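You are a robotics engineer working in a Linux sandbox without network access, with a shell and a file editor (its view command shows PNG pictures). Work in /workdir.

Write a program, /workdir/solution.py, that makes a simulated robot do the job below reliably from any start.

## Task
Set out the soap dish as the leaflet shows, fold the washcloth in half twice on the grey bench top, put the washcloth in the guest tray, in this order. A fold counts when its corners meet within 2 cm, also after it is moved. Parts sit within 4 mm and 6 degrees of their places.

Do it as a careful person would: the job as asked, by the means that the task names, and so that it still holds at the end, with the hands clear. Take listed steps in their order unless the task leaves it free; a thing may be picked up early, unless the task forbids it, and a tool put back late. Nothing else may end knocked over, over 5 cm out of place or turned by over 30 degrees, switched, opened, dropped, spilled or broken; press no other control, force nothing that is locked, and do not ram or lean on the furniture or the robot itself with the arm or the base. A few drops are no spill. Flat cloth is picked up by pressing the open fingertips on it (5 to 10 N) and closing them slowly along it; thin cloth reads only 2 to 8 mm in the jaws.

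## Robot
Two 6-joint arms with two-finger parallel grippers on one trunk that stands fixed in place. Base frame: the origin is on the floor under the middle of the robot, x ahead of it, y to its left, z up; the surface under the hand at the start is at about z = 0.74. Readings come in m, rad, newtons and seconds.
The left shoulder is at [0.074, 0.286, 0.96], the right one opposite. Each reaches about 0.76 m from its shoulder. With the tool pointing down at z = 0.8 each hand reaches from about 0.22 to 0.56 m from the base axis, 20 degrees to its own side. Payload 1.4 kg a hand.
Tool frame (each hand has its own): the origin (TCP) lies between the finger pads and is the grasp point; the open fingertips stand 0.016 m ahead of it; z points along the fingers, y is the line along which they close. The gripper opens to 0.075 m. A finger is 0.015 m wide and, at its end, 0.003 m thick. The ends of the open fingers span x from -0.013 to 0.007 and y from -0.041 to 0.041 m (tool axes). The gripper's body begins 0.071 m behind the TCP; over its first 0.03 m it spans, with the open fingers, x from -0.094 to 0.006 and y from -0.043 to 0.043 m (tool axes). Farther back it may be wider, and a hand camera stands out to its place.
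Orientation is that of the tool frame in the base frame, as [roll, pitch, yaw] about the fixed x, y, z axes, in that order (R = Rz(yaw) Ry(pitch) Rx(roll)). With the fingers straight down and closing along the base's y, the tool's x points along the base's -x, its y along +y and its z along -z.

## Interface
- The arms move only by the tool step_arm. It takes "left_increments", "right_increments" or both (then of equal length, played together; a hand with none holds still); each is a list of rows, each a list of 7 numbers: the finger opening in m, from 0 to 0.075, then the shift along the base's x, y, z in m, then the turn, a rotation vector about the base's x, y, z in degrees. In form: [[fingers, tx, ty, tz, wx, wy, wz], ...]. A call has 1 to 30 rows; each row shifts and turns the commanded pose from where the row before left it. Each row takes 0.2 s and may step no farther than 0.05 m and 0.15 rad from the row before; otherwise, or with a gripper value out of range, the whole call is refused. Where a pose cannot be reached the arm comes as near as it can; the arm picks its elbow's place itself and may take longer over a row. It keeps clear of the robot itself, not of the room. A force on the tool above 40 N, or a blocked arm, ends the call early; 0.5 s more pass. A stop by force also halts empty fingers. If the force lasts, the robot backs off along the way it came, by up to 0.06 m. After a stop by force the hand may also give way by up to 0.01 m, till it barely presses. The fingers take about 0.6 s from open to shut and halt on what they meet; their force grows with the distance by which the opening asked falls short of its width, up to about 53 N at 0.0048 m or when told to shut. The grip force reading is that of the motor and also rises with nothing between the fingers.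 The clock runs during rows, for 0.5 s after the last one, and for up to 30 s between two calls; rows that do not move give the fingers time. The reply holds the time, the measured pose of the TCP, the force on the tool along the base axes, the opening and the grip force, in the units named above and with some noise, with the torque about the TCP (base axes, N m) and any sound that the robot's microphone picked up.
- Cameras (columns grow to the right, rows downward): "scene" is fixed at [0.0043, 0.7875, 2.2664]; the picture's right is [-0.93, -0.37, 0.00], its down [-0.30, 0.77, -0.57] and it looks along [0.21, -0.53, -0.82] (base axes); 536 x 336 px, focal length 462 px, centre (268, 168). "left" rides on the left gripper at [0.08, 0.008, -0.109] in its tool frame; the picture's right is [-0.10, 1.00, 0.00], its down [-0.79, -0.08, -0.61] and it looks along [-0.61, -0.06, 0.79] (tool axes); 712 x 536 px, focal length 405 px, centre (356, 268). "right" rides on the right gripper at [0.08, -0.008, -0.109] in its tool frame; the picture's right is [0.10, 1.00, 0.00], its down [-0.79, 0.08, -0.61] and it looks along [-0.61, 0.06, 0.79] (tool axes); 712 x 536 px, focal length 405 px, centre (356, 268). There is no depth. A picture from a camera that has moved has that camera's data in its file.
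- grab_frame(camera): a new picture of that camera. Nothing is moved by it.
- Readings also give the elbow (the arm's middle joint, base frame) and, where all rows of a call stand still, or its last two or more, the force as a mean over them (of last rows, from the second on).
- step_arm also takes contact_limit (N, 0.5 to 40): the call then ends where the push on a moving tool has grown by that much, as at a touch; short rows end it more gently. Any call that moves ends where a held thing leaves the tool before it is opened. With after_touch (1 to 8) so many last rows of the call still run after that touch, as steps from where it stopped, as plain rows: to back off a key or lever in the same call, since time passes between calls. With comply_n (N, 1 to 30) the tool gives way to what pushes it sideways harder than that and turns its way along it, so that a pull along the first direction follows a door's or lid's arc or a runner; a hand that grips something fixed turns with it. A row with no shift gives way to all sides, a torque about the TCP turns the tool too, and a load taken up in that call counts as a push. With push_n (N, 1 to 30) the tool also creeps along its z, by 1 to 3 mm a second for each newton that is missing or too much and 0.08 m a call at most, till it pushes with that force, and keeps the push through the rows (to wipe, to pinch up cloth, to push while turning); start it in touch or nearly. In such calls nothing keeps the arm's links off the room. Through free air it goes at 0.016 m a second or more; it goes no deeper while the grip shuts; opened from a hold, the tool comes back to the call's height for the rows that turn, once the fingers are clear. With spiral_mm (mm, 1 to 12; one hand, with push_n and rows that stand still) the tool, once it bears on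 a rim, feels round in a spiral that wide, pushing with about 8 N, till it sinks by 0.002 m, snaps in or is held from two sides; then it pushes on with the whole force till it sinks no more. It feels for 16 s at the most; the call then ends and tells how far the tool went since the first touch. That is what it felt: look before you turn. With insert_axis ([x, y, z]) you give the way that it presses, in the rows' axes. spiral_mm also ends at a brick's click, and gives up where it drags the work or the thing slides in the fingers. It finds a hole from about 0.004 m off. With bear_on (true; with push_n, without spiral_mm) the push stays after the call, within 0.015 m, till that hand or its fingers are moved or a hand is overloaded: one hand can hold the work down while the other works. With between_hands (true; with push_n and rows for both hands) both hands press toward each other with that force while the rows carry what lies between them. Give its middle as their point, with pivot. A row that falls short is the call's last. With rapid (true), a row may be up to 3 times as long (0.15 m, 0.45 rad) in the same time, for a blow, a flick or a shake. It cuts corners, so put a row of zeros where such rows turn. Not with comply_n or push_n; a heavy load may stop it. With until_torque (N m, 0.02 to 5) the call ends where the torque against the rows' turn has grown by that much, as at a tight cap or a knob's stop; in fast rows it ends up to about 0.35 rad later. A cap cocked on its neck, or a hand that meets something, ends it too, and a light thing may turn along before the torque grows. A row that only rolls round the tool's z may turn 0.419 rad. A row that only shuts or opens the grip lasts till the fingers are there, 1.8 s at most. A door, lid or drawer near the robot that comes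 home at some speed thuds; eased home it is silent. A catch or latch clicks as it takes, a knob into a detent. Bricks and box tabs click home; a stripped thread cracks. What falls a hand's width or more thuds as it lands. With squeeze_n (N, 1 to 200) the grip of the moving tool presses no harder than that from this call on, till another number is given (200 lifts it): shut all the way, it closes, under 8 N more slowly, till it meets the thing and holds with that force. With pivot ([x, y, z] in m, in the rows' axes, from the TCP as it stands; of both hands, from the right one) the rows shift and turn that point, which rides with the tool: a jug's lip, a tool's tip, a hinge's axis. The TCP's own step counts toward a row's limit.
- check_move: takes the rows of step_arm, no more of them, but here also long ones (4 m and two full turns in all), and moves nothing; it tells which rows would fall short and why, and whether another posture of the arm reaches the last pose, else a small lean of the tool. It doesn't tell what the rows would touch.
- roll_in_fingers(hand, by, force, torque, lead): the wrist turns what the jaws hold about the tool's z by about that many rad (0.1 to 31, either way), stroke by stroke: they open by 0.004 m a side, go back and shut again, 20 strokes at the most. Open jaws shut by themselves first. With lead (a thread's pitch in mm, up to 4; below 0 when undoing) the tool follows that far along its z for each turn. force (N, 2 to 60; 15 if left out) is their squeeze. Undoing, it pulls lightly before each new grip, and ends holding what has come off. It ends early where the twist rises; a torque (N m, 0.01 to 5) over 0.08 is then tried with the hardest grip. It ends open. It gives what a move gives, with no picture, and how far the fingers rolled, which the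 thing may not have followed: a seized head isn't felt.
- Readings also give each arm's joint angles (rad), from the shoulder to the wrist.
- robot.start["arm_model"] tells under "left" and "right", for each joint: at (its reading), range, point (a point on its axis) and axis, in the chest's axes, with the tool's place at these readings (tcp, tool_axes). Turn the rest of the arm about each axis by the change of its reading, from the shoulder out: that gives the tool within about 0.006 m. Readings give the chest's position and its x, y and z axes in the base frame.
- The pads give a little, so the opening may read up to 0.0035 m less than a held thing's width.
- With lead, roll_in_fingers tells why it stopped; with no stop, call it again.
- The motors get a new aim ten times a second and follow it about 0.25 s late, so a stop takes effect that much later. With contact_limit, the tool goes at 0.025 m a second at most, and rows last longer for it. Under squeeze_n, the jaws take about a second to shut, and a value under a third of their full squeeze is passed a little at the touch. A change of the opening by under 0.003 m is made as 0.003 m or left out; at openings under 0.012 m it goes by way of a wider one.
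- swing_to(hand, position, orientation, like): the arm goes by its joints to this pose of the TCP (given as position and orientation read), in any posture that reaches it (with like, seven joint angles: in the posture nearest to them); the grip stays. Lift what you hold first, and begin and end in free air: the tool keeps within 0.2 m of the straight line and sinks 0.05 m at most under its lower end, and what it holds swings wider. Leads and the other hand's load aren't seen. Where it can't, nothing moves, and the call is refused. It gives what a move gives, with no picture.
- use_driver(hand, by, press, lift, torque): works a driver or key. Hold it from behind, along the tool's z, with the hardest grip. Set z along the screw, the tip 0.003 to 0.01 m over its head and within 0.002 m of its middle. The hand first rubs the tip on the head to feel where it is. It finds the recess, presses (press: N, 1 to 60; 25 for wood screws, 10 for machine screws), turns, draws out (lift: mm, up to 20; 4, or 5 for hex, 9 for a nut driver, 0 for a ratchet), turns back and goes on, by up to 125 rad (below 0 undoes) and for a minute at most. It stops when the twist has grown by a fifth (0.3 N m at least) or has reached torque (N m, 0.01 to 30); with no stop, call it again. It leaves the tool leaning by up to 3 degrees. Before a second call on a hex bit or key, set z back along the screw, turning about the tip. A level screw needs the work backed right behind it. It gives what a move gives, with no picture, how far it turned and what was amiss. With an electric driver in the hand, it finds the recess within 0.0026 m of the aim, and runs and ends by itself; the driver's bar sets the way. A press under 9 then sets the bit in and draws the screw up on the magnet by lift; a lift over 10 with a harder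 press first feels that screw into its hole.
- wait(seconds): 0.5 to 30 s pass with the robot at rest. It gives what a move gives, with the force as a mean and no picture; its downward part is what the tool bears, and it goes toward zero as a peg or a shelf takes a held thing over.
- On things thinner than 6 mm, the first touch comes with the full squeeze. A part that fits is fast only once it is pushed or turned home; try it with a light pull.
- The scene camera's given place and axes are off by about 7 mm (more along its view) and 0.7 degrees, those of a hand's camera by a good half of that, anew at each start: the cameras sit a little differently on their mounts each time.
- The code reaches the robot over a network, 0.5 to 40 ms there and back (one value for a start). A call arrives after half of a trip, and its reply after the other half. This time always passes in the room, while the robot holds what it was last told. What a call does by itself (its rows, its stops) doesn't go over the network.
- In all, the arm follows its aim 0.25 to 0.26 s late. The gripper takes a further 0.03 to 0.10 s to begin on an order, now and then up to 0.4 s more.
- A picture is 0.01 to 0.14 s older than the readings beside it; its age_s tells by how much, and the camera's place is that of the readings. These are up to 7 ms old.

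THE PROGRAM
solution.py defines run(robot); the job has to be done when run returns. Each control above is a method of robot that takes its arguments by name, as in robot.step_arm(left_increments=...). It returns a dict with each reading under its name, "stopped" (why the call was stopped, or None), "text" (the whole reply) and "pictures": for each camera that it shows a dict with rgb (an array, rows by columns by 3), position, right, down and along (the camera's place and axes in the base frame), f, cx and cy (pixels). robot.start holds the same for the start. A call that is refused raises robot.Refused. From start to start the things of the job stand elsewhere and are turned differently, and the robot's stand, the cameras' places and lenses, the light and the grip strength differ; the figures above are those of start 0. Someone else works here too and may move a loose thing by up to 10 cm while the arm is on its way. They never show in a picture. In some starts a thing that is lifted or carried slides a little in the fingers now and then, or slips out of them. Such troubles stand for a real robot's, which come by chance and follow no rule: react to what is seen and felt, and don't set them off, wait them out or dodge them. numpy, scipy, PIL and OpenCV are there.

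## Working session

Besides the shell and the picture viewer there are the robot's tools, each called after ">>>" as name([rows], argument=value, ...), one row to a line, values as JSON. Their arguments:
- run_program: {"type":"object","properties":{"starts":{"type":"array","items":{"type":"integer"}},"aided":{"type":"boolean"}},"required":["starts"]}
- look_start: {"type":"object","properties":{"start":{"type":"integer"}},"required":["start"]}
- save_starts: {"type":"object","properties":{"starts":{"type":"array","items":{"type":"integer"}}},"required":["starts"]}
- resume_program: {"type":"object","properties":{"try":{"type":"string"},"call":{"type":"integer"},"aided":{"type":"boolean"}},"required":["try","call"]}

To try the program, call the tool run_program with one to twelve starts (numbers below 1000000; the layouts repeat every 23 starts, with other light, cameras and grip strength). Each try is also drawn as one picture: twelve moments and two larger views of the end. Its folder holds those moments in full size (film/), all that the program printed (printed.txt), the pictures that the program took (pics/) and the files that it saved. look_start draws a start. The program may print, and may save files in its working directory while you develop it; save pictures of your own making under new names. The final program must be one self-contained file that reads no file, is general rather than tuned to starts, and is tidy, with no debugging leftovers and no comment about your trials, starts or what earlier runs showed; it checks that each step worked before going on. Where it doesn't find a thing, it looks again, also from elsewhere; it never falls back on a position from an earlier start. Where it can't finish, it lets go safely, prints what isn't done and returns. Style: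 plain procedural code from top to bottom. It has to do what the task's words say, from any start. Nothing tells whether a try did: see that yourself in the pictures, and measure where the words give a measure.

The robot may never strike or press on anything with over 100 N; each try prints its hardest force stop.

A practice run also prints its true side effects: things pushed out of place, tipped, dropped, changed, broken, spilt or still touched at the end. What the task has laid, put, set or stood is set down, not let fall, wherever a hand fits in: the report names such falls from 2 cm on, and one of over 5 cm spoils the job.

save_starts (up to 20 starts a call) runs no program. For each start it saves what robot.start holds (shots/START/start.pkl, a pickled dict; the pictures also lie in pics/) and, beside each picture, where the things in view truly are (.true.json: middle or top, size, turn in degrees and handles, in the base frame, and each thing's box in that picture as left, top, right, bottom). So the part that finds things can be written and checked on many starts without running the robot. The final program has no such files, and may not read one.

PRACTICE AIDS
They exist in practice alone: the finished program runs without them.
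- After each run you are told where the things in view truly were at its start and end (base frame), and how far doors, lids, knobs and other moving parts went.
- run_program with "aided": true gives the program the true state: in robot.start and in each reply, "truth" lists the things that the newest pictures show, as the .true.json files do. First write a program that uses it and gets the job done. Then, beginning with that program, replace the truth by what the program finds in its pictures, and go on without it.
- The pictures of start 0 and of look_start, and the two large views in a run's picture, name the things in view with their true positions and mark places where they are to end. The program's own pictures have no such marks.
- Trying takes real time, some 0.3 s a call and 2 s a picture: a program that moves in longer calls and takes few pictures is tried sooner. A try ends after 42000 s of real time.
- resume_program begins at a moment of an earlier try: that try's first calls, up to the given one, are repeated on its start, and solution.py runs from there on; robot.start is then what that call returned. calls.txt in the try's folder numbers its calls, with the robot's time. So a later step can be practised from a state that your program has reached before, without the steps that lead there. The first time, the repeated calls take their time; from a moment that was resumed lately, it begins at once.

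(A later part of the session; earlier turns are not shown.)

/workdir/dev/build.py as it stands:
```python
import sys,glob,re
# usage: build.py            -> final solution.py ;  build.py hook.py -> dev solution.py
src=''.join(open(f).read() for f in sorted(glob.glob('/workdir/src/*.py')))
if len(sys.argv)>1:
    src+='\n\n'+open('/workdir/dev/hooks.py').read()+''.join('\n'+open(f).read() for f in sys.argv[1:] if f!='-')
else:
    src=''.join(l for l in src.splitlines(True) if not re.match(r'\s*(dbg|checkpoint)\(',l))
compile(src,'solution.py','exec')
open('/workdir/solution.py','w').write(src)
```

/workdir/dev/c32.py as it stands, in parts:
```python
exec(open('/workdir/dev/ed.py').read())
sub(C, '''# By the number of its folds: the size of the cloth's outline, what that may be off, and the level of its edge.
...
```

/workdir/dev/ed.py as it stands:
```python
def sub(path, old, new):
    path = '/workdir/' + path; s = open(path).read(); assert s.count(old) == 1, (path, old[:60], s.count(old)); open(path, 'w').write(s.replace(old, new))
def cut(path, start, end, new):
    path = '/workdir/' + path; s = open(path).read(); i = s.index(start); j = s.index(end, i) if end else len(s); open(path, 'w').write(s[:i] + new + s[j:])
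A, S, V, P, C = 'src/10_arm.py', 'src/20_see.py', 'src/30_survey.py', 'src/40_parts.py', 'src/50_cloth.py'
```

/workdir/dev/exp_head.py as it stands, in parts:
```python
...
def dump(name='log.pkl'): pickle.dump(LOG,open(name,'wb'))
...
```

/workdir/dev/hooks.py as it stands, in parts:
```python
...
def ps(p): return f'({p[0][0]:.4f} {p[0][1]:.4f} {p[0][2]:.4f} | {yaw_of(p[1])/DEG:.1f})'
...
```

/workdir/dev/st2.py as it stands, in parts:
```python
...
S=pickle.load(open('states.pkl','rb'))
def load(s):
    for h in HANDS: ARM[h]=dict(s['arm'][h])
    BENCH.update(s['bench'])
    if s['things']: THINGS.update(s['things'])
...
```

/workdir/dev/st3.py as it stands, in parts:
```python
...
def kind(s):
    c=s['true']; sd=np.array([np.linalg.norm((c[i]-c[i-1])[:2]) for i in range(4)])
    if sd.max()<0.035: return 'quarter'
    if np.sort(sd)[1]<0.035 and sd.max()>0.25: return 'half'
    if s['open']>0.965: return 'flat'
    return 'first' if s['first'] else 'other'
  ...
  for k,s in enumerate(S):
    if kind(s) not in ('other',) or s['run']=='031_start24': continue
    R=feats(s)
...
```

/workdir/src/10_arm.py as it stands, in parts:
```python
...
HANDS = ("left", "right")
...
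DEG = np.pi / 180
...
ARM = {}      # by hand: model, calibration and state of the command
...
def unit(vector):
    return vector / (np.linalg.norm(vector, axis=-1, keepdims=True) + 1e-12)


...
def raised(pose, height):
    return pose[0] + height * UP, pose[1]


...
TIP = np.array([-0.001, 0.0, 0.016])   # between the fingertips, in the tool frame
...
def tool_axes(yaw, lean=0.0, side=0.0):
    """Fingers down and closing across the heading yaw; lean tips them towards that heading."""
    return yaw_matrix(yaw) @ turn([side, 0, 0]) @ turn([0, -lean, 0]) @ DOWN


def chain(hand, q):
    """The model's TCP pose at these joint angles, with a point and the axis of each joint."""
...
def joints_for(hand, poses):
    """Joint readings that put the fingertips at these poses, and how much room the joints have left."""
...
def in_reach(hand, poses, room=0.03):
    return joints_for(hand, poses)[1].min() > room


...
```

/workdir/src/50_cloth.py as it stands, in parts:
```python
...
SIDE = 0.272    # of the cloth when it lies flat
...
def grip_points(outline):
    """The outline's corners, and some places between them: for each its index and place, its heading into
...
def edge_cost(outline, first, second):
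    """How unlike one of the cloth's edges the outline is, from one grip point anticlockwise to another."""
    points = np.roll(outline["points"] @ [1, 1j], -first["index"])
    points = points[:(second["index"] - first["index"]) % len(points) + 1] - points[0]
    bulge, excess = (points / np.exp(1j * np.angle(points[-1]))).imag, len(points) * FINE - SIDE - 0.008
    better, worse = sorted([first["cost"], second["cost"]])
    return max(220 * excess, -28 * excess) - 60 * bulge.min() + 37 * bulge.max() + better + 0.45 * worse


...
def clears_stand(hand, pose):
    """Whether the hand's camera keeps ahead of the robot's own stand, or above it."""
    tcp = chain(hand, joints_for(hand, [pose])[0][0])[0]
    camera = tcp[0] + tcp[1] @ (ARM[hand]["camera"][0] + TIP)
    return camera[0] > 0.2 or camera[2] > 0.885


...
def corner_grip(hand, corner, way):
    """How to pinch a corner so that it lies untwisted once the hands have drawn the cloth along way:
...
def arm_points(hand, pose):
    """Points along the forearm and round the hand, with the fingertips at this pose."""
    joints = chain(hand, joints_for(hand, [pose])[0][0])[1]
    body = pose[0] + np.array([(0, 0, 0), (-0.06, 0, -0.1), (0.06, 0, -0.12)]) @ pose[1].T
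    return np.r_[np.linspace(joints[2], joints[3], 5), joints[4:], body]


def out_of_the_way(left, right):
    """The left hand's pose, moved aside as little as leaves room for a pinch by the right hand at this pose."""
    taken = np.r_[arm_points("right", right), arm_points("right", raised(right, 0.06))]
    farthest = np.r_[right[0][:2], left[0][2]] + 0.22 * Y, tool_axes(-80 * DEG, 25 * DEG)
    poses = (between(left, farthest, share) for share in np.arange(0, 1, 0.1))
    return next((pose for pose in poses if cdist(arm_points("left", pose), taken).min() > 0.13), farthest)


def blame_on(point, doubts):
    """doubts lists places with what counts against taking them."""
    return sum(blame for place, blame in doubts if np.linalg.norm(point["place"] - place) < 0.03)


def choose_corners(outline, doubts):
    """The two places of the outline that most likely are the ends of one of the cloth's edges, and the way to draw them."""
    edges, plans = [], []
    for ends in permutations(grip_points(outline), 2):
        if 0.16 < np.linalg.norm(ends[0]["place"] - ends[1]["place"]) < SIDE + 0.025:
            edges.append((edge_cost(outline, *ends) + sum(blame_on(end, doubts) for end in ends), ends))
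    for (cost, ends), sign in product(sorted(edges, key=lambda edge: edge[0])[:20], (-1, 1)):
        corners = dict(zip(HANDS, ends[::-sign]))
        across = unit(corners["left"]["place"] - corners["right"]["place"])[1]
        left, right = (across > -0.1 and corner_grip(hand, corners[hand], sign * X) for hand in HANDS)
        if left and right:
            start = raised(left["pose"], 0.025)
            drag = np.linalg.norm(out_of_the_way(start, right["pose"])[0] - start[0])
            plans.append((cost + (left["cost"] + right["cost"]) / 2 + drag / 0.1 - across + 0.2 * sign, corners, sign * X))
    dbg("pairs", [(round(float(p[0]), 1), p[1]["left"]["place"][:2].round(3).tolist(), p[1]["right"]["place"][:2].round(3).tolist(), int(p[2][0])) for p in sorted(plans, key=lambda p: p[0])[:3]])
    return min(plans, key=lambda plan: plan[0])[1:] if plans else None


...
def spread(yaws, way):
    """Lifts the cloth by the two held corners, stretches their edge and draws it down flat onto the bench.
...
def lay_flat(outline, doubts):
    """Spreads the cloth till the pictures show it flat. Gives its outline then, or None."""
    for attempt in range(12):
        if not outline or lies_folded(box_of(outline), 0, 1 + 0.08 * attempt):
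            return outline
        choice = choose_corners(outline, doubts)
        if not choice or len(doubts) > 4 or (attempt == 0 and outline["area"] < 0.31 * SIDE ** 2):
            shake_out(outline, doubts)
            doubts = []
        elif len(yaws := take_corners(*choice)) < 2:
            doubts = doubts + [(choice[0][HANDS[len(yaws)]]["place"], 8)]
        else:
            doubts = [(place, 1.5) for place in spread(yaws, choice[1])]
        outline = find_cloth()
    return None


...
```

```bash
cd /workdir; cat > /tmp/e3.py <<'E'
exec(open('/workdir/dev/ed.py').read())
cut(C, "def out_of_the_way(left, right):", "def blame_on", '''def out_of_the_way(left, right):
    """The left hand's pose, leant away and moved aside as little as leaves room for a pinch by the right hand."""
    taken, poses = np.r_[arm_points("right", right), arm_points("right", raised(right, 0.06))], [left]
    for point in np.linspace(left[0], np.r_[right[0][:2], left[0][2]] + 0.22 * Y, 11):
        towards = right[0] - point
        poses.append((point, tool_axes(np.arctan2(towards[1], towards[0]), 35 * DEG)))
    return next((pose for pose in poses if in_reach("left", [pose]) and clears_stand("left", pose)
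                 and cdist(arm_points("left", pose), taken).min() > 0.125), poses[-1])


''')
sub(C, '''    """Whether the hand's camera keeps ahead of the robot's own stand, or above it."""
    tcp = chain(hand, joints_for(hand, [pose])[0][0])[0]
    camera = tcp[0] + tcp[1] @ (ARM[hand]["camera"][0] + TIP)
    return camera[0] > 0.2 or camera[2] > 0.885
''', '''    """Whether the hand's camera and wrist keep ahead of the robot's own stand, or above it."""
    tcp, joints, _ = chain(hand, joints_for(hand, [pose])[0][0])
    camera = tcp[0] + tcp[1] @ (ARM[hand]["camera"][0] + TIP)
    return (camera[0] > 0.2 or camera[2] > 0.885) and (joints[3, 0] > 0.19 or joints[3, 2] > 0.93)
''')
E
python3 /tmp/e3.py && cd dev && cat > st7.py <<'E'
from st3 import *
D=[]
for k,s in enumerate(S):
    kd=kind(s)
    if kd not in ('other','first') or s['run']=='031_start24': continue
    load(s); o=s['outline']; pts=grip_points(o); z=o['points']@[1,1j]; E=[]
    for ends in permutations(pts,2):
        if 0.16<np.linalg.norm(ends[0]['place']-ends[1]['place'])<SIDE+0.025: E.append((edge_cost(o,*ends),ends))
    rows=[]
    for (c,ends),sign in product(sorted(E,key=lambda e:e[0])[:25],(-1,1)):
        corners=dict(zip(HANDS,ends[::-sign])); across=unit(corners['left']['place']-corners['right']['place'])[1]
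        left,right=(across>-0.1 and corner_grip(h,corners[h],sign*X) for h in HANDS)
        if not(left and right): continue
        st=raised(left['pose'],0.025); drag=np.linalg.norm(out_of_the_way(st,right['pose'])[0]-st[0])
        p=np.roll(z,-ends[0]['index']); p=p[:(ends[1]['index']-ends[0]['index'])%len(p)+1]-p[0]; b=(p/np.exp(1j*np.angle(p[-1]))).imag; ex=len(p)*0.001-0.28
        T=[set(np.flatnonzero(np.linalg.norm(s['true'][:,:2]-corners[h]['place'][:2],axis=1)<0.021)) for h in HANDS]
        lab=any((x-y)%2==1 for x in T[0] for y in T[1]) if kd=='other' else (3 in T[0] and 2 in T[1])
        cs=sorted(e['cost'] for e in ends)
        rows.append(([max(ex,0)*100,max(-ex,0)*100,-b.min()*100,b.max()*100,cs[0],cs[1],left['cost']+right['cost'],drag*10,-across,sign],lab))
    if rows: D.append((k,kd,np.array([r[0] for r in rows]),np.array([r[1] for r in rows])))
pickle.dump(D,open('plans.pkl','wb'))
E
python3 st7.py > /dev/null; cat > st8.py <<'E'
import pickle,numpy as np
from scipy.optimize import minimize
from scipy.special import logsumexp
np.set_printoptions(precision=2,suppress=True,linewidth=200)
D=pickle.load(open('plans.pkl','rb'))
def report(w):
    bad=[k for k,kd,x,y in D if y.any() and not y[np.argmin(x@w)]]
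    m=[round(float((x[~y]@w).min()-(x[y]@w).min()),1) for k,kd,x,y in D if kd=='first' and y.any()]
    print(w,sum(y.any() for *_,y in D),len(D),bad,'\n  margins',m)
for mask in ([1]*10,[1,1,1,1,1,1,0,0,0,0]):
    m=np.array(mask,float); fixed=np.array([0,0,0,0,0,0,0.3,0.5,0.5,0.1])*(1-m)
    def loss(v):
        w=v*m+fixed
        return 0.05*w@w+sum(logsumexp(-x@w)-logsumexp(-x[y]@w) for k,kd,x,y in D if y.any())
    r=minimize(loss,np.zeros(10)); print(round(r.fun,1),end=' '); report(r.x*m+fixed)
print([ (k,round(x[y][:,7].min()*100)) for k,kd,x,y in D if kd=='first'])
E
python3 st8.py
```

```text
50.7 [ 0.18  0.1   0.25  0.78  0.54  0.45 -2.7  -0.52  2.84 -0.26] 93 120 [29, 40, 72, 74, 75, 99, 128, 133, 135, 170, 174, 188] 
  margins [3.6, 3.0, 5.4, 2.7, 2.6, 2.7, 3.2, 4.6, 2.7, 3.5, 1.9, 2.9, 3.8, 5.2, 5.7, 2.8, 4.3, 0.6, 1.8, 5.0, 3.4, 3.0, 3.2]
64.7 [0.56 0.05 0.06 0.83 0.44 0.45 0.3  0.5  0.5  0.1 ] 93 120 [29, 46, 54, 72, 73, 75, 99, 128, 133, 135, 170, 174, 175, 179, 188] 
  margins [3.2, 2.6, 4.4, 2.3, 1.9, 2.4, 3.4, 4.9, 2.5, 3.9, 0.7, 2.5, 3.7, 5.1, 4.6, 2.2, 2.9, 0.9, 1.4, 5.1, 3.8, 2.1, 1.3]
[(0, 29), (17, 30), (27, 69), (37, 28), (47, 45), (56, 0), (65, 0), (76, 65), (88, 0), (97, 13), (103, 87), (114, 29), (123, 0), (129, 30), (136, 69), (143, 28), (154, 146), (165, 49), (169, 13), (180, 0), (184, 0), (194, 58), (200, 139)]
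```

```bash
cd /workdir/dev; cat >> st8.py <<'E'
for w in ([1.0,0.1,0.3,0.9,0.6,0.5,0.3,0.3,0.5,0.1],[1.2,0.1,0.25,0.9,0.6,0.5,0.0,0.2,0.6,0.1],[1.5,0.15,0.3,1.0,0.7,0.55,0.0,0.2,0.6,0.0],[0.8,0.1,0.2,0.8,0.5,0.5,0.0,0.2,0.8,0.0]): report(np.array(w))
E
python3 st8.py | tail -8; cat > st9.py <<'E'
from st3 import *
for k in (0,27,56,103,136,154,200,194):
    s=S[k]; load(s); pts=grip_points(s['outline']); c={h:min(pts,key=lambda p:np.linalg.norm(p['place'][:2]-s['true'][i,:2])) for h,i in zip(HANDS,(3,2))}
    g=[corner_grip(h,c[h],-X) for h in HANDS]; left=raised(g[0]['pose'],0.025); right=g[1]['pose']
    taken=np.r_[arm_points("right", right), arm_points("right", raised(right, 0.06))]
    out=[]
    for point in np.linspace(left[0], np.r_[right[0][:2], left[0][2]] + 0.22 * Y, 11)[::2]:
        t=right[0]-point; p=(point, tool_axes(np.arctan2(t[1], t[0]), 35 * DEG)); d=cdist(arm_points('left',p),taken); i,j=np.unravel_index(d.argmin(),d.shape)
        out.append(f"{d.min():.3f}({i},{j}){'' if in_reach('left',[p]) else 'R'}{'' if clears_stand('left',p) else 'S'}")
    print('R',k,ps(left),ps(right),round(np.arccos(-right[1][2,2])/DEG),round(cdist(arm_points('left',left),taken).min(),3),*out)
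E
python3 st9.py | grep '^R'
```

```text
[1.  0.1 0.3 0.9 0.6 0.5 0.3 0.3 0.5 0.1] 93 120 [29, 46, 54, 72, 75, 99, 128, 133, 135, 170, 174, 175, 188] 
  margins [3.7, 3.2, 4.8, 2.3, 2.6, 2.8, 3.3, 5.1, 2.7, 4.0, 1.0, 2.7, 3.8, 5.8, 5.2, 2.0, 3.1, 0.7, 1.4, 5.6, 3.8, 2.8, 2.0]
[1.2  0.1  0.25 0.9  0.6  0.5  0.   0.2  0.6  0.1 ] 93 120 [29, 46, 54, 72, 75, 99, 128, 133, 135, 170, 174, 175, 188, 190] 
  margins [3.9, 3.5, 5.1, 2.4, 2.9, 3.0, 3.4, 5.2, 2.8, 4.2, 1.2, 2.9, 3.8, 6.0, 5.5, 2.2, 3.4, 0.7, 1.6, 5.8, 4.1, 3.0, 2.3]
[1.5  0.15 0.3  1.   0.7  0.55 0.   0.2  0.6  0.  ] 93 120 [29, 46, 54, 72, 75, 99, 128, 133, 135, 170, 174, 175, 188, 190] 
  margins [4.1, 3.6, 5.2, 2.4, 2.9, 3.0, 3.6, 5.7, 2.9, 4.2, 1.1, 3.0, 4.0, 6.3, 5.7, 2.2, 3.6, 0.7, 1.3, 5.9, 4.0, 3.0, 2.4]
[0.8 0.1 0.2 0.8 0.5 0.5 0.  0.2 0.8 0. ] 93 120 [29, 46, 54, 72, 75, 99, 128, 133, 135, 170, 174, 175, 188] 
  margins [3.7, 2.9, 4.8, 2.3, 2.2, 2.5, 3.4, 5.4, 2.8, 4.1, 1.0, 2.9, 3.8, 5.6, 5.2, 2.3, 3.5, 0.8, 1.4, 5.4, 3.9, 2.5, 1.9]
R 0 (0.4065 0.1330 0.7650 | 110.0) (0.3001 0.0100 0.7400 | -110.4) 10 0.11 0.133(8,5)R 0.136(8,18) 0.143(8,18) 0.155(8,18) 0.172(8,18) 0.192(8,18)
R 27 (0.3834 0.1590 0.7650 | 107.4) (0.2602 0.0603 0.7400 | -110.8) 10 0.103 0.135(8,18)R 0.130(8,18)R 0.134(8,18) 0.145(8,5) 0.164(8,5) 0.187(8,5)
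R 56 (0.3502 0.1380 0.7650 | 112.0) (0.2422 0.0145 0.7400 | -111.4) 10 0.103 0.134(8,5) 0.134(8,5) 0.141(8,5) 0.153(8,5) 0.170(8,5) 0.190(8,5)
R 103 (0.3904 0.2374 0.7650 | 109.8) (0.2793 0.1153 0.7400 | -112.1) 10 0.097 0.134(8,5)R 0.133(8,5)R 0.140(8,5)R 0.152(8,5)R 0.169(8,5)R 0.190(8,5)R
R 136 (0.3853 0.1582 0.7650 | 106.6) (0.2611 0.0591 0.7400 | -111.5) 10 0.104 0.135(8,18)R 0.130(8,18)R 0.135(8,18) 0.145(8,5) 0.163(8,5) 0.186(8,5)
R 154 (0.4455 0.2320 0.7650 | 110.0) (0.3363 0.1096 0.7400 | -111.9) 10 0.101 0.130(8,5)R 0.131(8,5)R 0.138(8,5)R 0.151(8,5)R 0.169(8,5)R 0.189(8,5)R
R 200 (0.3895 0.2354 0.7650 | 110.0) (0.2802 0.1158 0.7400 | -111.5) 10 0.098 0.131(8,5)R 0.131(8,5)R 0.138(8,5)R 0.150(8,5)R 0.168(8,5)R 0.188(8,5)R
R 194 (0.3995 0.1854 0.7650 | 110.0) (0.2909 0.0634 0.7400 | -111.8) 10 0.1 0.127(8,5)R 0.131(8,5)R 0.140(8,5) 0.155(8,5) 0.172(8,18) 0.192(8,18)
```

```bash
cd /workdir/dev; for hd in -80 -95 -105; do sed "s/np.arctan2(t\[1\], t\[0\]), 35 \* DEG/$hd*DEG, 38*DEG/" st9.py > st9b.py; python3 st9b.py | grep '^R' | awk '{print $2,$14,$15,$16,$17,$18,$19}'; done
```

```text
0 0.11 0.135(8,5) 0.139(8,18) 0.147(8,18) 0.161(8,18) 0.178(8,18)
27 0.103 0.132(8,18) 0.130(8,18) 0.137(8,5) 0.150(8,5) 0.169(8,5)
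56 0.103 0.134(8,5) 0.137(8,5) 0.145(8,5) 0.159(8,5) 0.176(8,5)
103 0.097 0.134(8,5) 0.136(8,5) 0.144(8,5) 0.158(8,5) 0.175(8,5)
136 0.104 0.133(8,18) 0.131(8,18) 0.138(8,5) 0.150(8,5) 0.169(8,5)
154 0.101 0.131(8,5) 0.134(8,5) 0.143(8,5) 0.157(8,5) 0.175(8,5)
200 0.098 0.131(8,5) 0.133(8,5) 0.142(8,5) 0.156(8,5) 0.173(8,5)
194 0.1 0.128(8,5) 0.134(8,5) 0.145(8,5) 0.161(8,18) 0.178(8,18)
0 0.11 0.137(8,5) 0.141(8,18) 0.149(8,18) 0.162(8,18) 0.178(8,18)
27 0.103 0.135(8,18) 0.133(8,18) 0.139(8,5) 0.151(8,5) 0.169(8,5)
56 0.103 0.137(8,5) 0.139(8,5) 0.147(8,5) 0.159(8,5) 0.176(8,5)
103 0.097 0.136(8,5) 0.138(8,5) 0.145(8,5) 0.158(8,5) 0.175(8,5)R
136 0.104 0.136(8,18) 0.134(8,18) 0.139(8,5) 0.151(8,5) 0.169(8,5)
154 0.101 0.133(8,5) 0.135(8,5) 0.144(8,5) 0.157(8,5)R 0.175(8,5)R
200 0.098 0.133(8,5) 0.135(8,5) 0.143(8,5) 0.156(8,5) 0.174(8,5)R
194 0.1 0.131(8,5) 0.136(8,5) 0.146(8,5) 0.161(8,18) 0.178(8,18)
0 0.11 0.138(8,5) 0.141(8,18) 0.149(8,18) 0.162(8,18) 0.178(8,18)
27 0.103 0.137(8,18) 0.134(8,18) 0.140(8,5) 0.151(8,5) 0.169(8,5)R
56 0.103 0.138(8,5) 0.140(8,5) 0.147(8,5) 0.159(8,5) 0.175(8,5)
103 0.097 0.137(8,5) 0.138(8,5) 0.146(8,5)R 0.158(8,5)R 0.175(8,5)R
136 0.104 0.138(8,18) 0.135(8,18) 0.140(8,5) 0.151(8,5) 0.169(8,5)R
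154 0.101 0.134(8,5)R 0.136(8,5)R 0.144(8,5)R 0.157(8,5)R 0.174(8,5)R
200 0.098 0.135(8,5) 0.136(8,5) 0.143(8,5)R 0.156(8,5)R 0.173(8,5)R
194 0.1 0.132(8,5) 0.136(8,5) 0.146(8,5) 0.161(8,5) 0.178(8,18)R
```

```bash
cd /workdir; cat > /tmp/e4.py <<'E'
exec(open('/workdir/dev/ed.py').read())
cut(C, '''    taken, poses = np.r_[arm_points("right", right)''', "    return next((pose for pose in poses if in_reach(", '''    taken = np.r_[arm_points("right", right), arm_points("right", raised(right, 0.06))]
    points = np.linspace(left[0], np.r_[right[0][:2], left[0][2]] + 0.22 * Y, 11)
    poses = [left] + [(point, tool_axes(-80 * DEG, 38 * DEG)) for point in points]
''')
sub(C, "return max(220 * excess, -28 * excess) - 60 * bulge.min() + 37 * bulge.max() + better + 0.45 * worse", "return max(120 * excess, -10 * excess) - 28 * bulge.min() + 90 * bulge.max() + 0.6 * better + 0.5 * worse")
sub(C, '''plans.append((cost + (left["cost"] + right["cost"]) / 2 + drag / 0.1 - across + 0.2 * sign, corners, sign * X))''',
       '''plans.append((cost + 0.2 * (left["cost"] + right["cost"]) + 3 * drag - 0.7 * across, corners, sign * X))''')
sub(C, '''            doubts = doubts + [(choice[0][HANDS[len(yaws)]]["place"], 8)]''', '''            doubts = doubts + [(choice[0][HANDS[len(yaws)]]["place"], 4)]''')
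sub(C, "[(place, 1.5) for place in spread(yaws, choice[1])]", "[(place, 1) for place in spread(yaws, choice[1])]")
E
python3 /tmp/e4.py && cd dev && python3 st6.py | grep '^R' > /tmp/r.txt; grep first /tmp/r.txt | awk '{print $2,$5,$6,$7,$9,$13,$15,$17,$19}' | tr '\n' ';'; tail -1 /tmp/r.txt; grep other /tmp/r.txt | awk '$(NF-4)<0.12 || $(NF-2)>0.4 || $(NF-6)>60'; python3 st2.py 5 0.8 20,29,30,33,46,54,68,72,75,99,137,138,139,160,164,170,171,172,174,179 >/dev/null
```

```text
0 1 [[3], [2]] 46 -1 0 0.125 0.12;17 1 [[3], [2]] 45 -1 0 0.125 0.10;27 1 [[3], [2]] 36 -1 0 0.116 0.14;37 1 [[3], [2]] 44 -1 0 0.129 0.11;47 1 [[3], [2]] 45 -1 0 0.123 0.15;56 1 [[3], [2]] 46 -1 0 0.126 0.16;65 1 [[3], [2]] 45 -1 0 0.123 0.13;76 1 [[3], [2]] 39 -1 0 0.124 0.15;88 1 [[3], [2]] 45 -1 0 0.125 0.15;97 1 [[3], [2]] 49 -1 0 0.124 0.13;103 1 [[3], [2]] 45 -1 0 0.126 0.12;114 1 [[3], [2]] 46 -1 0 0.124 0.12;123 1 [[3], [2]] 46 -1 0 0.125 0.11;129 1 [[3], [2]] 45 -1 0 0.124 0.10;136 1 [[3], [2]] 36 -1 0 0.117 0.14;143 1 [[3], [2]] 45 -1 0 0.126 0.10;154 1 [[3], [2]] 45 -1 0 0.131 0.09;165 1 [[3], [2]] 38 -1 0 0.123 0.16;169 1 [[3], [2]] 45 -1 0 0.121 0.17;180 1 [[3], [2]] 46 -1 0 0.125 0.15;184 1 [[3], [2]] 48 -1 0 0.126 0.14;194 1 [[3], [2]] 45 -1 0 0.125 0.14;200 1 [[3], [2]] 45 -1 0 0.123 0.12;R 78 89 [20, 29, 33, 46, 68, 72, 75, 174, 175, 178, 192] [63]
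R 48 other 1 1 [[3], [2]] ang 47 L 0.220 way -1 drag 0 clear 0.119 jump 0.14 t 0.3
R 64 other 0 0 [[1], []] ang 13 L 0.213 way -1 drag 0 clear 0.117 jump 0.19 t 0.3
R 89 other 1 1 [[3], [2]] ang 45 L 0.217 way -1 drag 0 clear 0.115 jump 0.15 t 0.2
R 122 other 0 0 [[], []] ang 159 L 0.188 way 1 drag 0 clear 0.103 jump 0.17 t 0.2
R 127 other 0 0 [[], [1]] ang 161 L 0.161 way -1 drag 22 clear 0.109 jump 0.13 t 0.3
R 128 other 0 0 [[], [1]] ang 160 L 0.163 way -1 drag 22 clear 0.110 jump 0.13 t 0.3
R 133 other 0 0 [[0], [2]] ang 51 L 0.181 way 1 drag 0 clear 0.119 jump 0.17 t 0.2
R 134 other 0 0 [[], []] ang 135 L 0.168 way 1 drag 0 clear 0.111 jump 0.10 t 0.2
R 135 other 0 0 [[], [2]] ang 71 L 0.178 way -1 drag 0 clear 0.116 jump 0.10 t 0.2
R 147 other 0 0 [[], []] ang 7 L 0.207 way 1 drag 131 clear 0.117 jump 0.21 t 0.3
R 148 other 0 0 [[], []] ang 7 L 0.207 way 1 drag 130 clear 0.118 jump 0.21 t 0.3
R 176 other 0 0 [[], []] ang 14 L 0.171 way 1 drag 140 clear 0.124 jump 0.19 t 0.2
R 177 other 0 0 [[], []] ang 14 L 0.169 way 1 drag 139 clear 0.124 jump 0.19 t 0.2
R 188 other 0 0 [[], []] ang 37 L 0.179 way -1 drag 0 clear 0.108 jump 0.10 t 0.3
R 190 other 0 0 [[], [3]] ang 17 L 0.160 way 1 drag 87 clear 0.110 jump 0.20 t 0.2
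```

View /workdir/view/m.png

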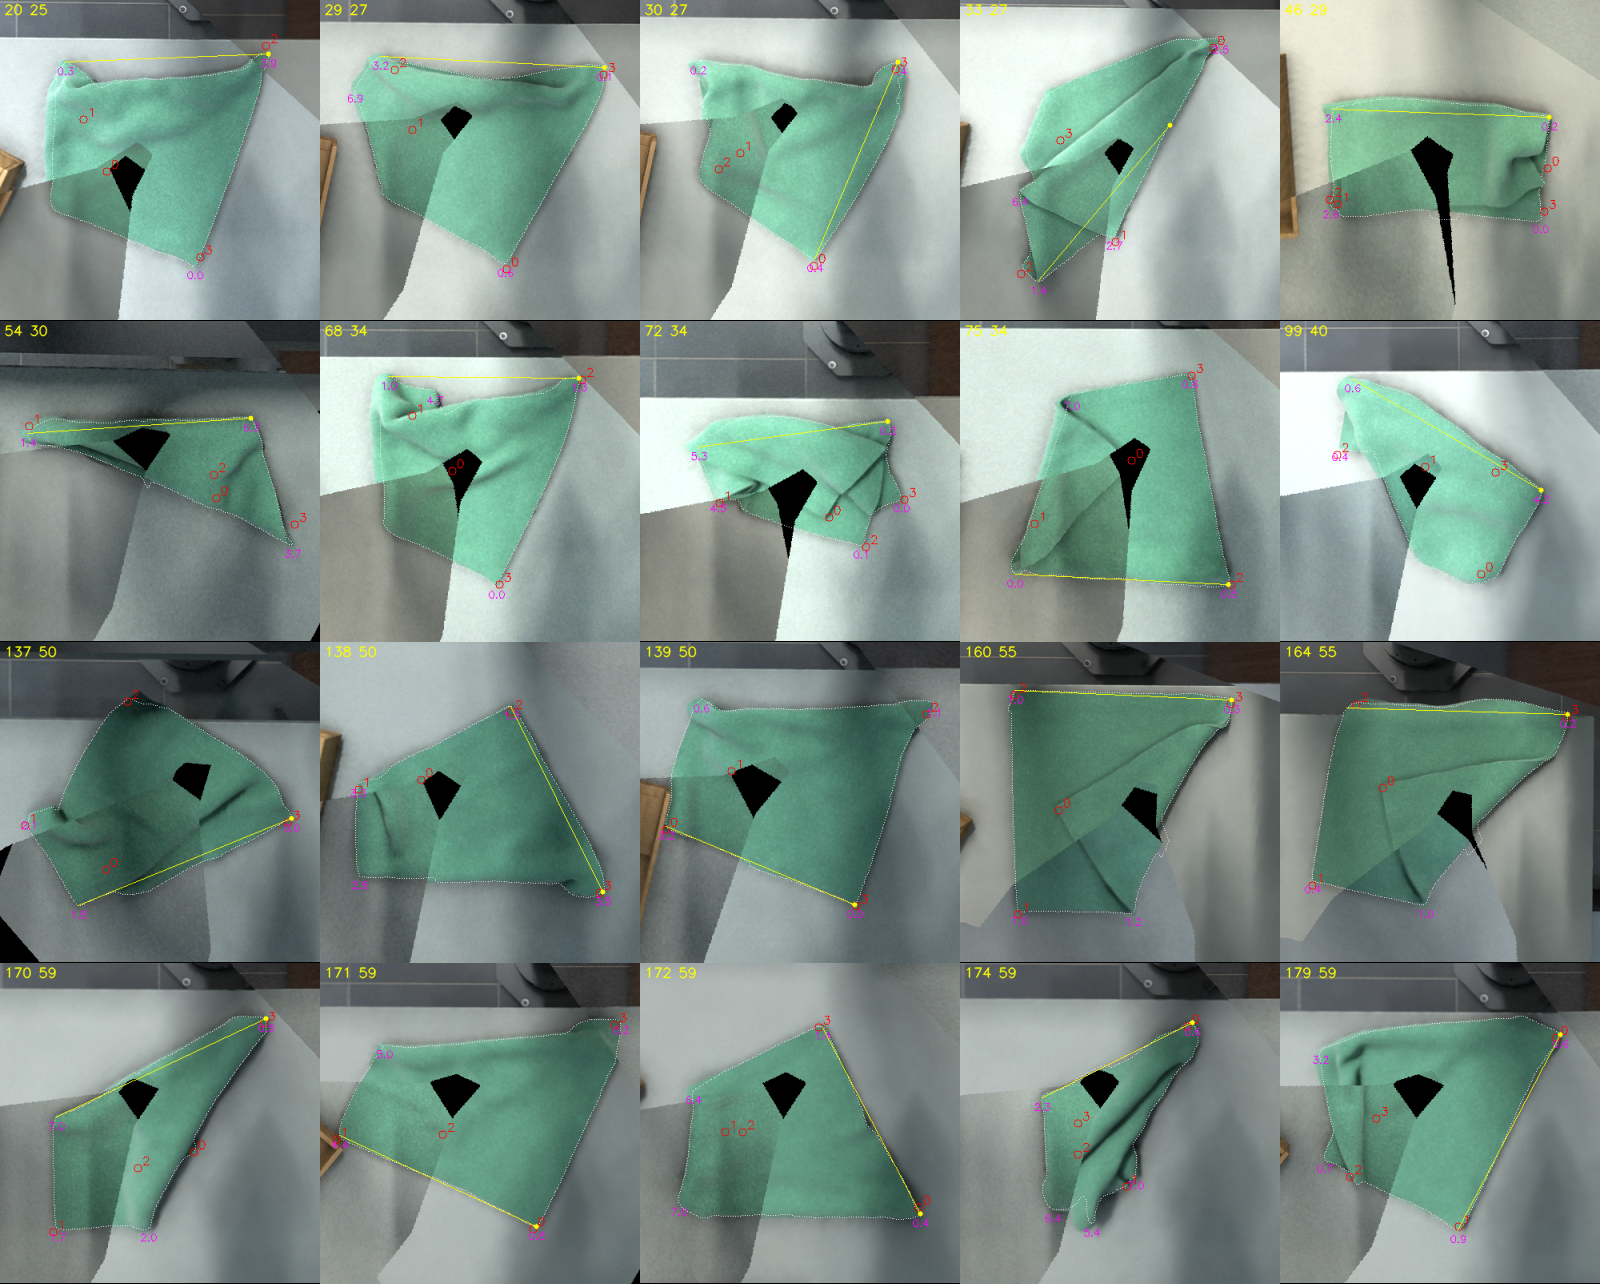

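```bash
cd /workdir; python3 dev/build.py - && ls -d runs/032_start* | sed 's/.*start//' | tr '\n' ' '; for s in 46 47 48 50 52 55 58 59 61 63 65 68; do echo "== $s"; python3 dev/fake.py 032_start$s "SHUT[0]=0.007; print(see_to_cloth())" 2>&1 | tail -3; grep -h "GLIDE\|STAND\|WRIST\|ways\|end grip \|slide room" /tmp/fake_start0/dbg.txt | cut -c1-130 | awk '!/STAND|WRIST/ || c++<2'; done
```

```text
46 47 48 50 52 55 58 59 61 63 65 68 == 46
None
time 345.6999999999999 calls 840 cpu 5.542555635
[711]   GLIDE right (0.3800 -0.0709 1.0400 | -90.0) short 0 tip 5
[712]   GLIDE right (0.3800 -0.0769 1.0400 | -90.0) short 0 tip 5
[718]   GLIDE left (0.3800 0.1916 1.0400 | 90.0) short 0 tip 5
[719]   GLIDE left (0.3800 0.1976 1.0400 | 90.0) short 0 tip 5
[720]   GLIDE left (0.3800 0.2036 1.0400 | 90.0) short 0 tip 5
[721]   GLIDE left (0.3800 0.2096 1.0400 | 90.0) short 0 tip 5
[724]   GLIDE left (0.5850 0.2096 1.0300 | 90.0) short 0 tip 27
[724]   GLIDE right (0.5850 -0.1309 1.0300 | -90.0) short 0 tip 30
[774] slide room 0.5945
[779] end grip 55.0000 10.0000
[785]   GLIDE left (0.4112 0.0705 0.7580 | 172.4) short 0 tip 14
[788]   GLIDE left (0.3895 0.0241 0.8179 | 173.8) short 0 tip 9
[827]   GLIDE right (0.4026 0.1473 0.9450 | 180.0) short 0 tip 21
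[828] ways [-0.52, 0.3, -0.83] tray yaw -56
== 47
None
time 337.59999999999985 calls 479 cpu 5.716835278
[364]   GLIDE left (0.6260 0.1906 1.0300 | 90.0) short 0 tip 33
[364]   GLIDE right (0.6260 -0.1506 1.0300 | -90.0) short 0 tip 37
[414] slide room 0.8030
[419] end grip 55.0000 10.0000
[425]   GLIDE left (0.4113 0.0246 0.7580 | 172.4) short 0 tip 26
[428]   GLIDE left (0.3821 -0.0149 0.8180 | 176.8) short 0 tip 7
[467]   GLIDE right (0.4043 0.1011 0.9450 | 180.0) short 0 tip 17
[468] ways [-1.08, -0.74, -0.25] tray yaw 90
[469]   GLIDE right (0.5558 -0.2789 0.9450 | -179.8) short 0 tip 21
[470]   GLIDE right (0.5562 -0.4039 0.7670 | -179.8) short 0 tip 30
== 48
None
time 333.3999999999998 calls 517 cpu 4.39666102
[399]   GLIDE left (0.3800 0.2107 1.0400 | 90.0) short 0 tip 5
[402]   GLIDE left (0.6300 0.2107 1.0300 | 90.0) short 0 tip 34
[402]   GLIDE right (0.6300 -0.1215 1.0300 | -140.0) short 0 tip 34
[452] slide room 0.6161
[457] end grip 55.0000 10.0000
[463]   GLIDE left (0.4110 0.0646 0.7580 | 172.2) short 0 tip 17
[466]   GLIDE left (0.3873 0.0195 0.8178 | 174.2) short 0 tip 9
[505]   GLIDE right (0.4030 0.1406 0.9450 | 179.9) short 0 tip 22
[506] ways [0.28, -0.03, -0.65] tray yaw -116
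[507]   GLIDE right (0.5404 -0.1971 0.9450 | 153.7) short 0 tip 11
== 50
None
time 334.9999999999999 calls 552 cpu 4.701747911
[433]   GLIDE left (0.5850 0.1888 1.0300 | 90.0) short 0 tip 26
[433]   GLIDE right (0.5850 -0.1488 1.0300 | -140.0) short 0 tip 24
[483] slide room 0.4812
[489] end grip 55.0000 10.0000
[498]   GLIDE left (0.3961 0.0707 0.8180 | 172.5) short 0 tip 10
[539]   GLIDE right (0.4021 0.1954 0.9450 | -179.9) short 0 tip 30
[540] ways [-0.99, -0.62, -0.23] tray yaw 76
[542]   GLIDE right (0.5615 -0.2284 0.9450 | 166.3) short 0 tip 18
[546]   GLIDE right (0.5173 -0.3976 0.8270 | 166.3) short 0 tip 5
== 52
None
time 336.6999999999999 calls 567 cpu 4.781769874
[447]   GLIDE left (0.3800 0.2226 1.0400 | 90.0) short 0 tip 5
[450]   GLIDE left (0.6320 0.2226 1.0300 | 90.0) short 0 tip 34
[450]   GLIDE right (0.6320 -0.1182 1.0300 | -140.0) short 0 tip 35
[500] slide room 0.4483
[505] end grip 55.0000 10.0000
[514]   GLIDE left (0.3964 0.0649 0.8178 | 172.5) short 0 tip 13
[554]   GLIDE right (0.4015 0.1895 0.9450 | -179.9) short 0 tip 29
[555] ways [0.28, -1.17, -0.75] tray yaw -176
[557]   GLIDE right (0.5952 -0.2368 0.9450 | 93.9) short 0 tip 10
== 55
None
time 336.39999999999975 calls 466 cpu 4.39404192
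[335]   GLIDE right (0.3800 0.0654 1.0400 | -140.0) short 0 tip 13
[336]   GLIDE left (0.3800 0.2716 1.0400 | 90.0) short 0 tip 5
[336]   GLIDE right (0.3800 0.0594 1.0400 | -140.0) short 0 tip 13
[337]   GLIDE left (0.3800 0.2776 1.0400 | 90.0) short 0 tip 5
[337]   GLIDE right (0.3800 0.0534 1.0400 | -140.0) short 0 tip 13
[338]   GLIDE left (0.3800 0.2836 1.0400 | 90.0) short 0 tip 6
[338]   GLIDE right (0.3800 0.0474 1.0400 | -140.0) short 0 tip 13
[339]   GLIDE left (0.3800 0.2896 1.0400 | 90.0) short 0 tip 6
[339]   GLIDE right (0.3800 0.0414 1.0400 | -140.0) short 0 tip 12
[340]   GLIDE left (0.3800 0.2956 1.0400 | 90.0) short 0 tip 6
[340]   GLIDE right (0.3800 0.0354 1.0400 | -140.0) short 0 tip 11
[341]   GLIDE left (0.3800 0.3016 1.0400 | 90.0) short 0 tip 6
[341]   GLIDE right (0.3800 0.0294 1.0400 | -140.0) short 0 tip 10
[342]   GLIDE left (0.3800 0.3076 1.0400 | 90.0) short 0 tip 6
[342]   GLIDE right (0.3800 0.0234 1.0400 | -140.0) short 0 tip 9
[343]   GLIDE left (0.3800 0.3136 1.0400 | 90.0) short 0 tip 7
[343]   GLIDE right (0.3800 0.0174 1.0400 | -140.0) short 0 tip 9
[344]   GLIDE left (0.3800 0.3196 1.0400 | 90.0) short 0 tip 7
[344]   GLIDE right (0.3800 0.0114 1.0400 | -140.0) short 0 tip 8
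[345]   GLIDE left (0.3800 0.3256 1.0400 | 90.0) short 0 tip 7
[345]   GLIDE right (0.3800 0.0054 1.0400 | -140.0) short 0 tip 7
[346]   GLIDE left (0.3800 0.3316 1.0400 | 90.0) short 0 tip 7
[346]   GLIDE right (0.3800 -0.0006 1.0400 | -140.0) short 0 tip 6
[348]   GLIDE left (0.3960 0.3316 1.0300 | 90.0) short 0 tip 6
[348]   GLIDE right (0.3960 -0.0006 1.0300 | -140.0) short 1 tip 7
[349]   GLIDE left (0.6160 0.3316 1.0300 | 90.0) short 0 tip 32
[349]   GLIDE right (0.6160 -0.0006 1.0300 | -140.0) short 0 tip 40
[376]   GLIDE right (0.4455 0.0479 0.8790 | -90.1) short 1 tip 7
[400] slide room 0.2245
[405] end grip 55.0000 15.0000
[454]   GLIDE right (0.3986 0.2403 0.9450 | -179.8) short 0 tip 37
[455] ways [-0.55, 0.29, -0.34] tray yaw -30
== 58
None
time 331.0999999999999 calls 490 cpu 4.344862595
[360]   GLIDE right (0.3800 0.0155 1.0400 | -140.0) short 0 tip 6
[361]   GLIDE right (0.3800 0.0095 1.0400 | -140.0) short 0 tip 7
[362]   GLIDE right (0.3800 0.0035 1.0400 | -140.0) short 0 tip 7
[363]   GLIDE right (0.3800 -0.0025 1.0400 | -140.0) short 0 tip 6
[364]   GLIDE right (0.3800 -0.0085 1.0400 | -140.0) short 0 tip 6
[367]   GLIDE left (0.3800 0.2543 1.0400 | 90.0) short 0 tip 5
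[368]   GLIDE left (0.3800 0.2603 1.0400 | 90.0) short 0 tip 5
[369]   GLIDE left (0.3800 0.2663 1.0400 | 90.0) short 0 tip 6
[370]   GLIDE left (0.3800 0.2723 1.0400 | 90.0) short 0 tip 6
[371]   GLIDE left (0.3800 0.2783 1.0400 | 90.0) short 0 tip 6
[372]   GLIDE left (0.3800 0.2843 1.0400 | 90.0) short 0 tip 6
[375]   GLIDE left (0.5850 0.2843 1.0300 | 90.0) short 0 tip 26
[375]   GLIDE right (0.5850 -0.0565 1.0300 | -140.0) short 0 tip 31
[424] slide room 0.4868
[429] end grip 55.0000 10.0000
[438]   GLIDE left (0.3977 0.0725 0.8178 | 172.5) short 0 tip 13
[478]   GLIDE right (0.4014 0.1975 0.9450 | 179.9) short 0 tip 30
[479] ways [-0.7, 0.28, 0.26] tray yaw -13
[480]   GLIDE right (0.4927 -0.1801 0.9450 | 167.5) short 1 tip 6
== 59
None
time 341.5999999999999 calls 572 cpu 4.126764813
[457]   GLIDE left (0.5850 0.1858 1.0300 | 90.0) short 0 tip 26
[457]   GLIDE right (0.5850 -0.1458 1.0300 | -90.0) short 0 tip 29
[507] slide room 0.7887
[512] end grip 55.0000 10.0000
[518]   GLIDE left (0.4110 0.0264 0.7580 | 172.1) short 0 tip 26
[521]   GLIDE left (0.3817 -0.0130 0.8177 | 176.4) short 0 tip 7
[560]   GLIDE right (0.4044 0.1031 0.9450 | -180.0) short 0 tip 17
[561] ways [0.3, -0.13, -0.68] tray yaw -130
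== 61
None
time 339.5999999999998 calls 475 cpu 4.293169852
[351]   GLIDE left (0.3800 0.1539 1.0400 | 90.0) short 0 tip 5
[352]   GLIDE left (0.3800 0.1599 1.0400 | 90.0) short 0 tip 5
[353]   GLIDE left (0.3800 0.1659 1.0400 | 90.0) short 0 tip 5
[354]   GLIDE left (0.3800 0.1719 1.0400 | 90.0) short 0 tip 5
[355]   GLIDE left (0.3800 0.1779 1.0400 | 90.0) short 0 tip 5
[356]   GLIDE left (0.3800 0.1839 1.0400 | 90.0) short 0 tip 5
[357]   GLIDE left (0.3800 0.1899 1.0400 | 90.0) short 0 tip 6
[360]   GLIDE left (0.5850 0.1899 1.0300 | 90.0) short 0 tip 29
[360]   GLIDE right (0.5850 -0.1499 1.0300 | -90.0) short 0 tip 27
[410] slide room 0.7489
[415] end grip 55.0000 10.0000
[421]   GLIDE left (0.4113 0.0248 0.7580 | 172.3) short 1 tip 28
[424]   GLIDE left (0.3812 -0.0141 0.8183 | 177.3) short 0 tip 7
[463]   GLIDE right (0.4056 0.1009 0.9450 | -180.0) short 0 tip 15
[464] ways [-1.14, -0.69, -0.28] tray yaw 106
[465]   GLIDE right (0.5326 -0.2403 0.9450 | -164.1) short 0 tip 15
[466]   GLIDE right (0.5668 -0.3606 0.7670 | -164.1) short 0 tip 34
== 63
None
time 343.09999999999985 calls 579 cpu 4.258736464
[463]   GLIDE left (0.6160 0.1857 1.0300 | 90.0) short 0 tip 33
[463]   GLIDE right (0.6160 -0.1457 1.0300 | -90.0) short 0 tip 34
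[513] slide room 0.7396
[518] end grip 55.0000 10.0000
[524]   GLIDE left (0.4110 0.0206 0.7580 | 172.4) short 0 tip 27
[527]   GLIDE left (0.3808 -0.0178 0.8180 | 177.4) short 0 tip 7
[566]   GLIDE right (0.4053 0.0970 0.9450 | 179.9) short 0 tip 15
[567] ways [0.07, 0.28, -1.17] tray yaw -91
== 65
None
time 340.7999999999998 calls 497 cpu 4.295338804
[378]   GLIDE left (0.5850 0.1967 1.0300 | 90.0) short 0 tip 26
[378]   GLIDE right (0.5850 -0.1354 1.0300 | -140.0) short 0 tip 26
[428] slide room 0.4717
[434] end grip 55.0000 10.0000
[443]   GLIDE left (0.3976 0.0727 0.8181 | 172.4) short 0 tip 12
[483]   GLIDE right (0.4015 0.1974 0.9450 | -179.9) short 0 tip 31
[484] ways [0.19, 0.26, -1.13] tray yaw -78
== 68
None
time 335.89999999999975 calls 470 cpu 4.247838569
[339]   GLIDE right (0.3800 -0.0102 1.0400 | -140.0) short 0 tip 5
[340]   GLIDE right (0.3800 -0.0162 1.0400 | -140.0) short 0 tip 5
[352]   GLIDE left (0.5850 0.2625 1.0300 | 90.0) short 0 tip 25
[352]   GLIDE right (0.5850 -0.0702 1.0300 | -140.0) short 0 tip 30
[403] slide room 0.3482
[408] end grip 55.0000 15.0000
[457]   GLIDE right (0.3982 0.2459 0.9450 | -180.0) short 0 tip 39
[458] ways [-1.11, -0.67, -0.26] tray yaw 93
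[459]   GLIDE right (0.5593 -0.1035 0.9450 | -176.6) short 0 tip 26
[461]   GLIDE right (0.5668 -0.2283 0.7670 | -176.6) short 0 tip 17
```

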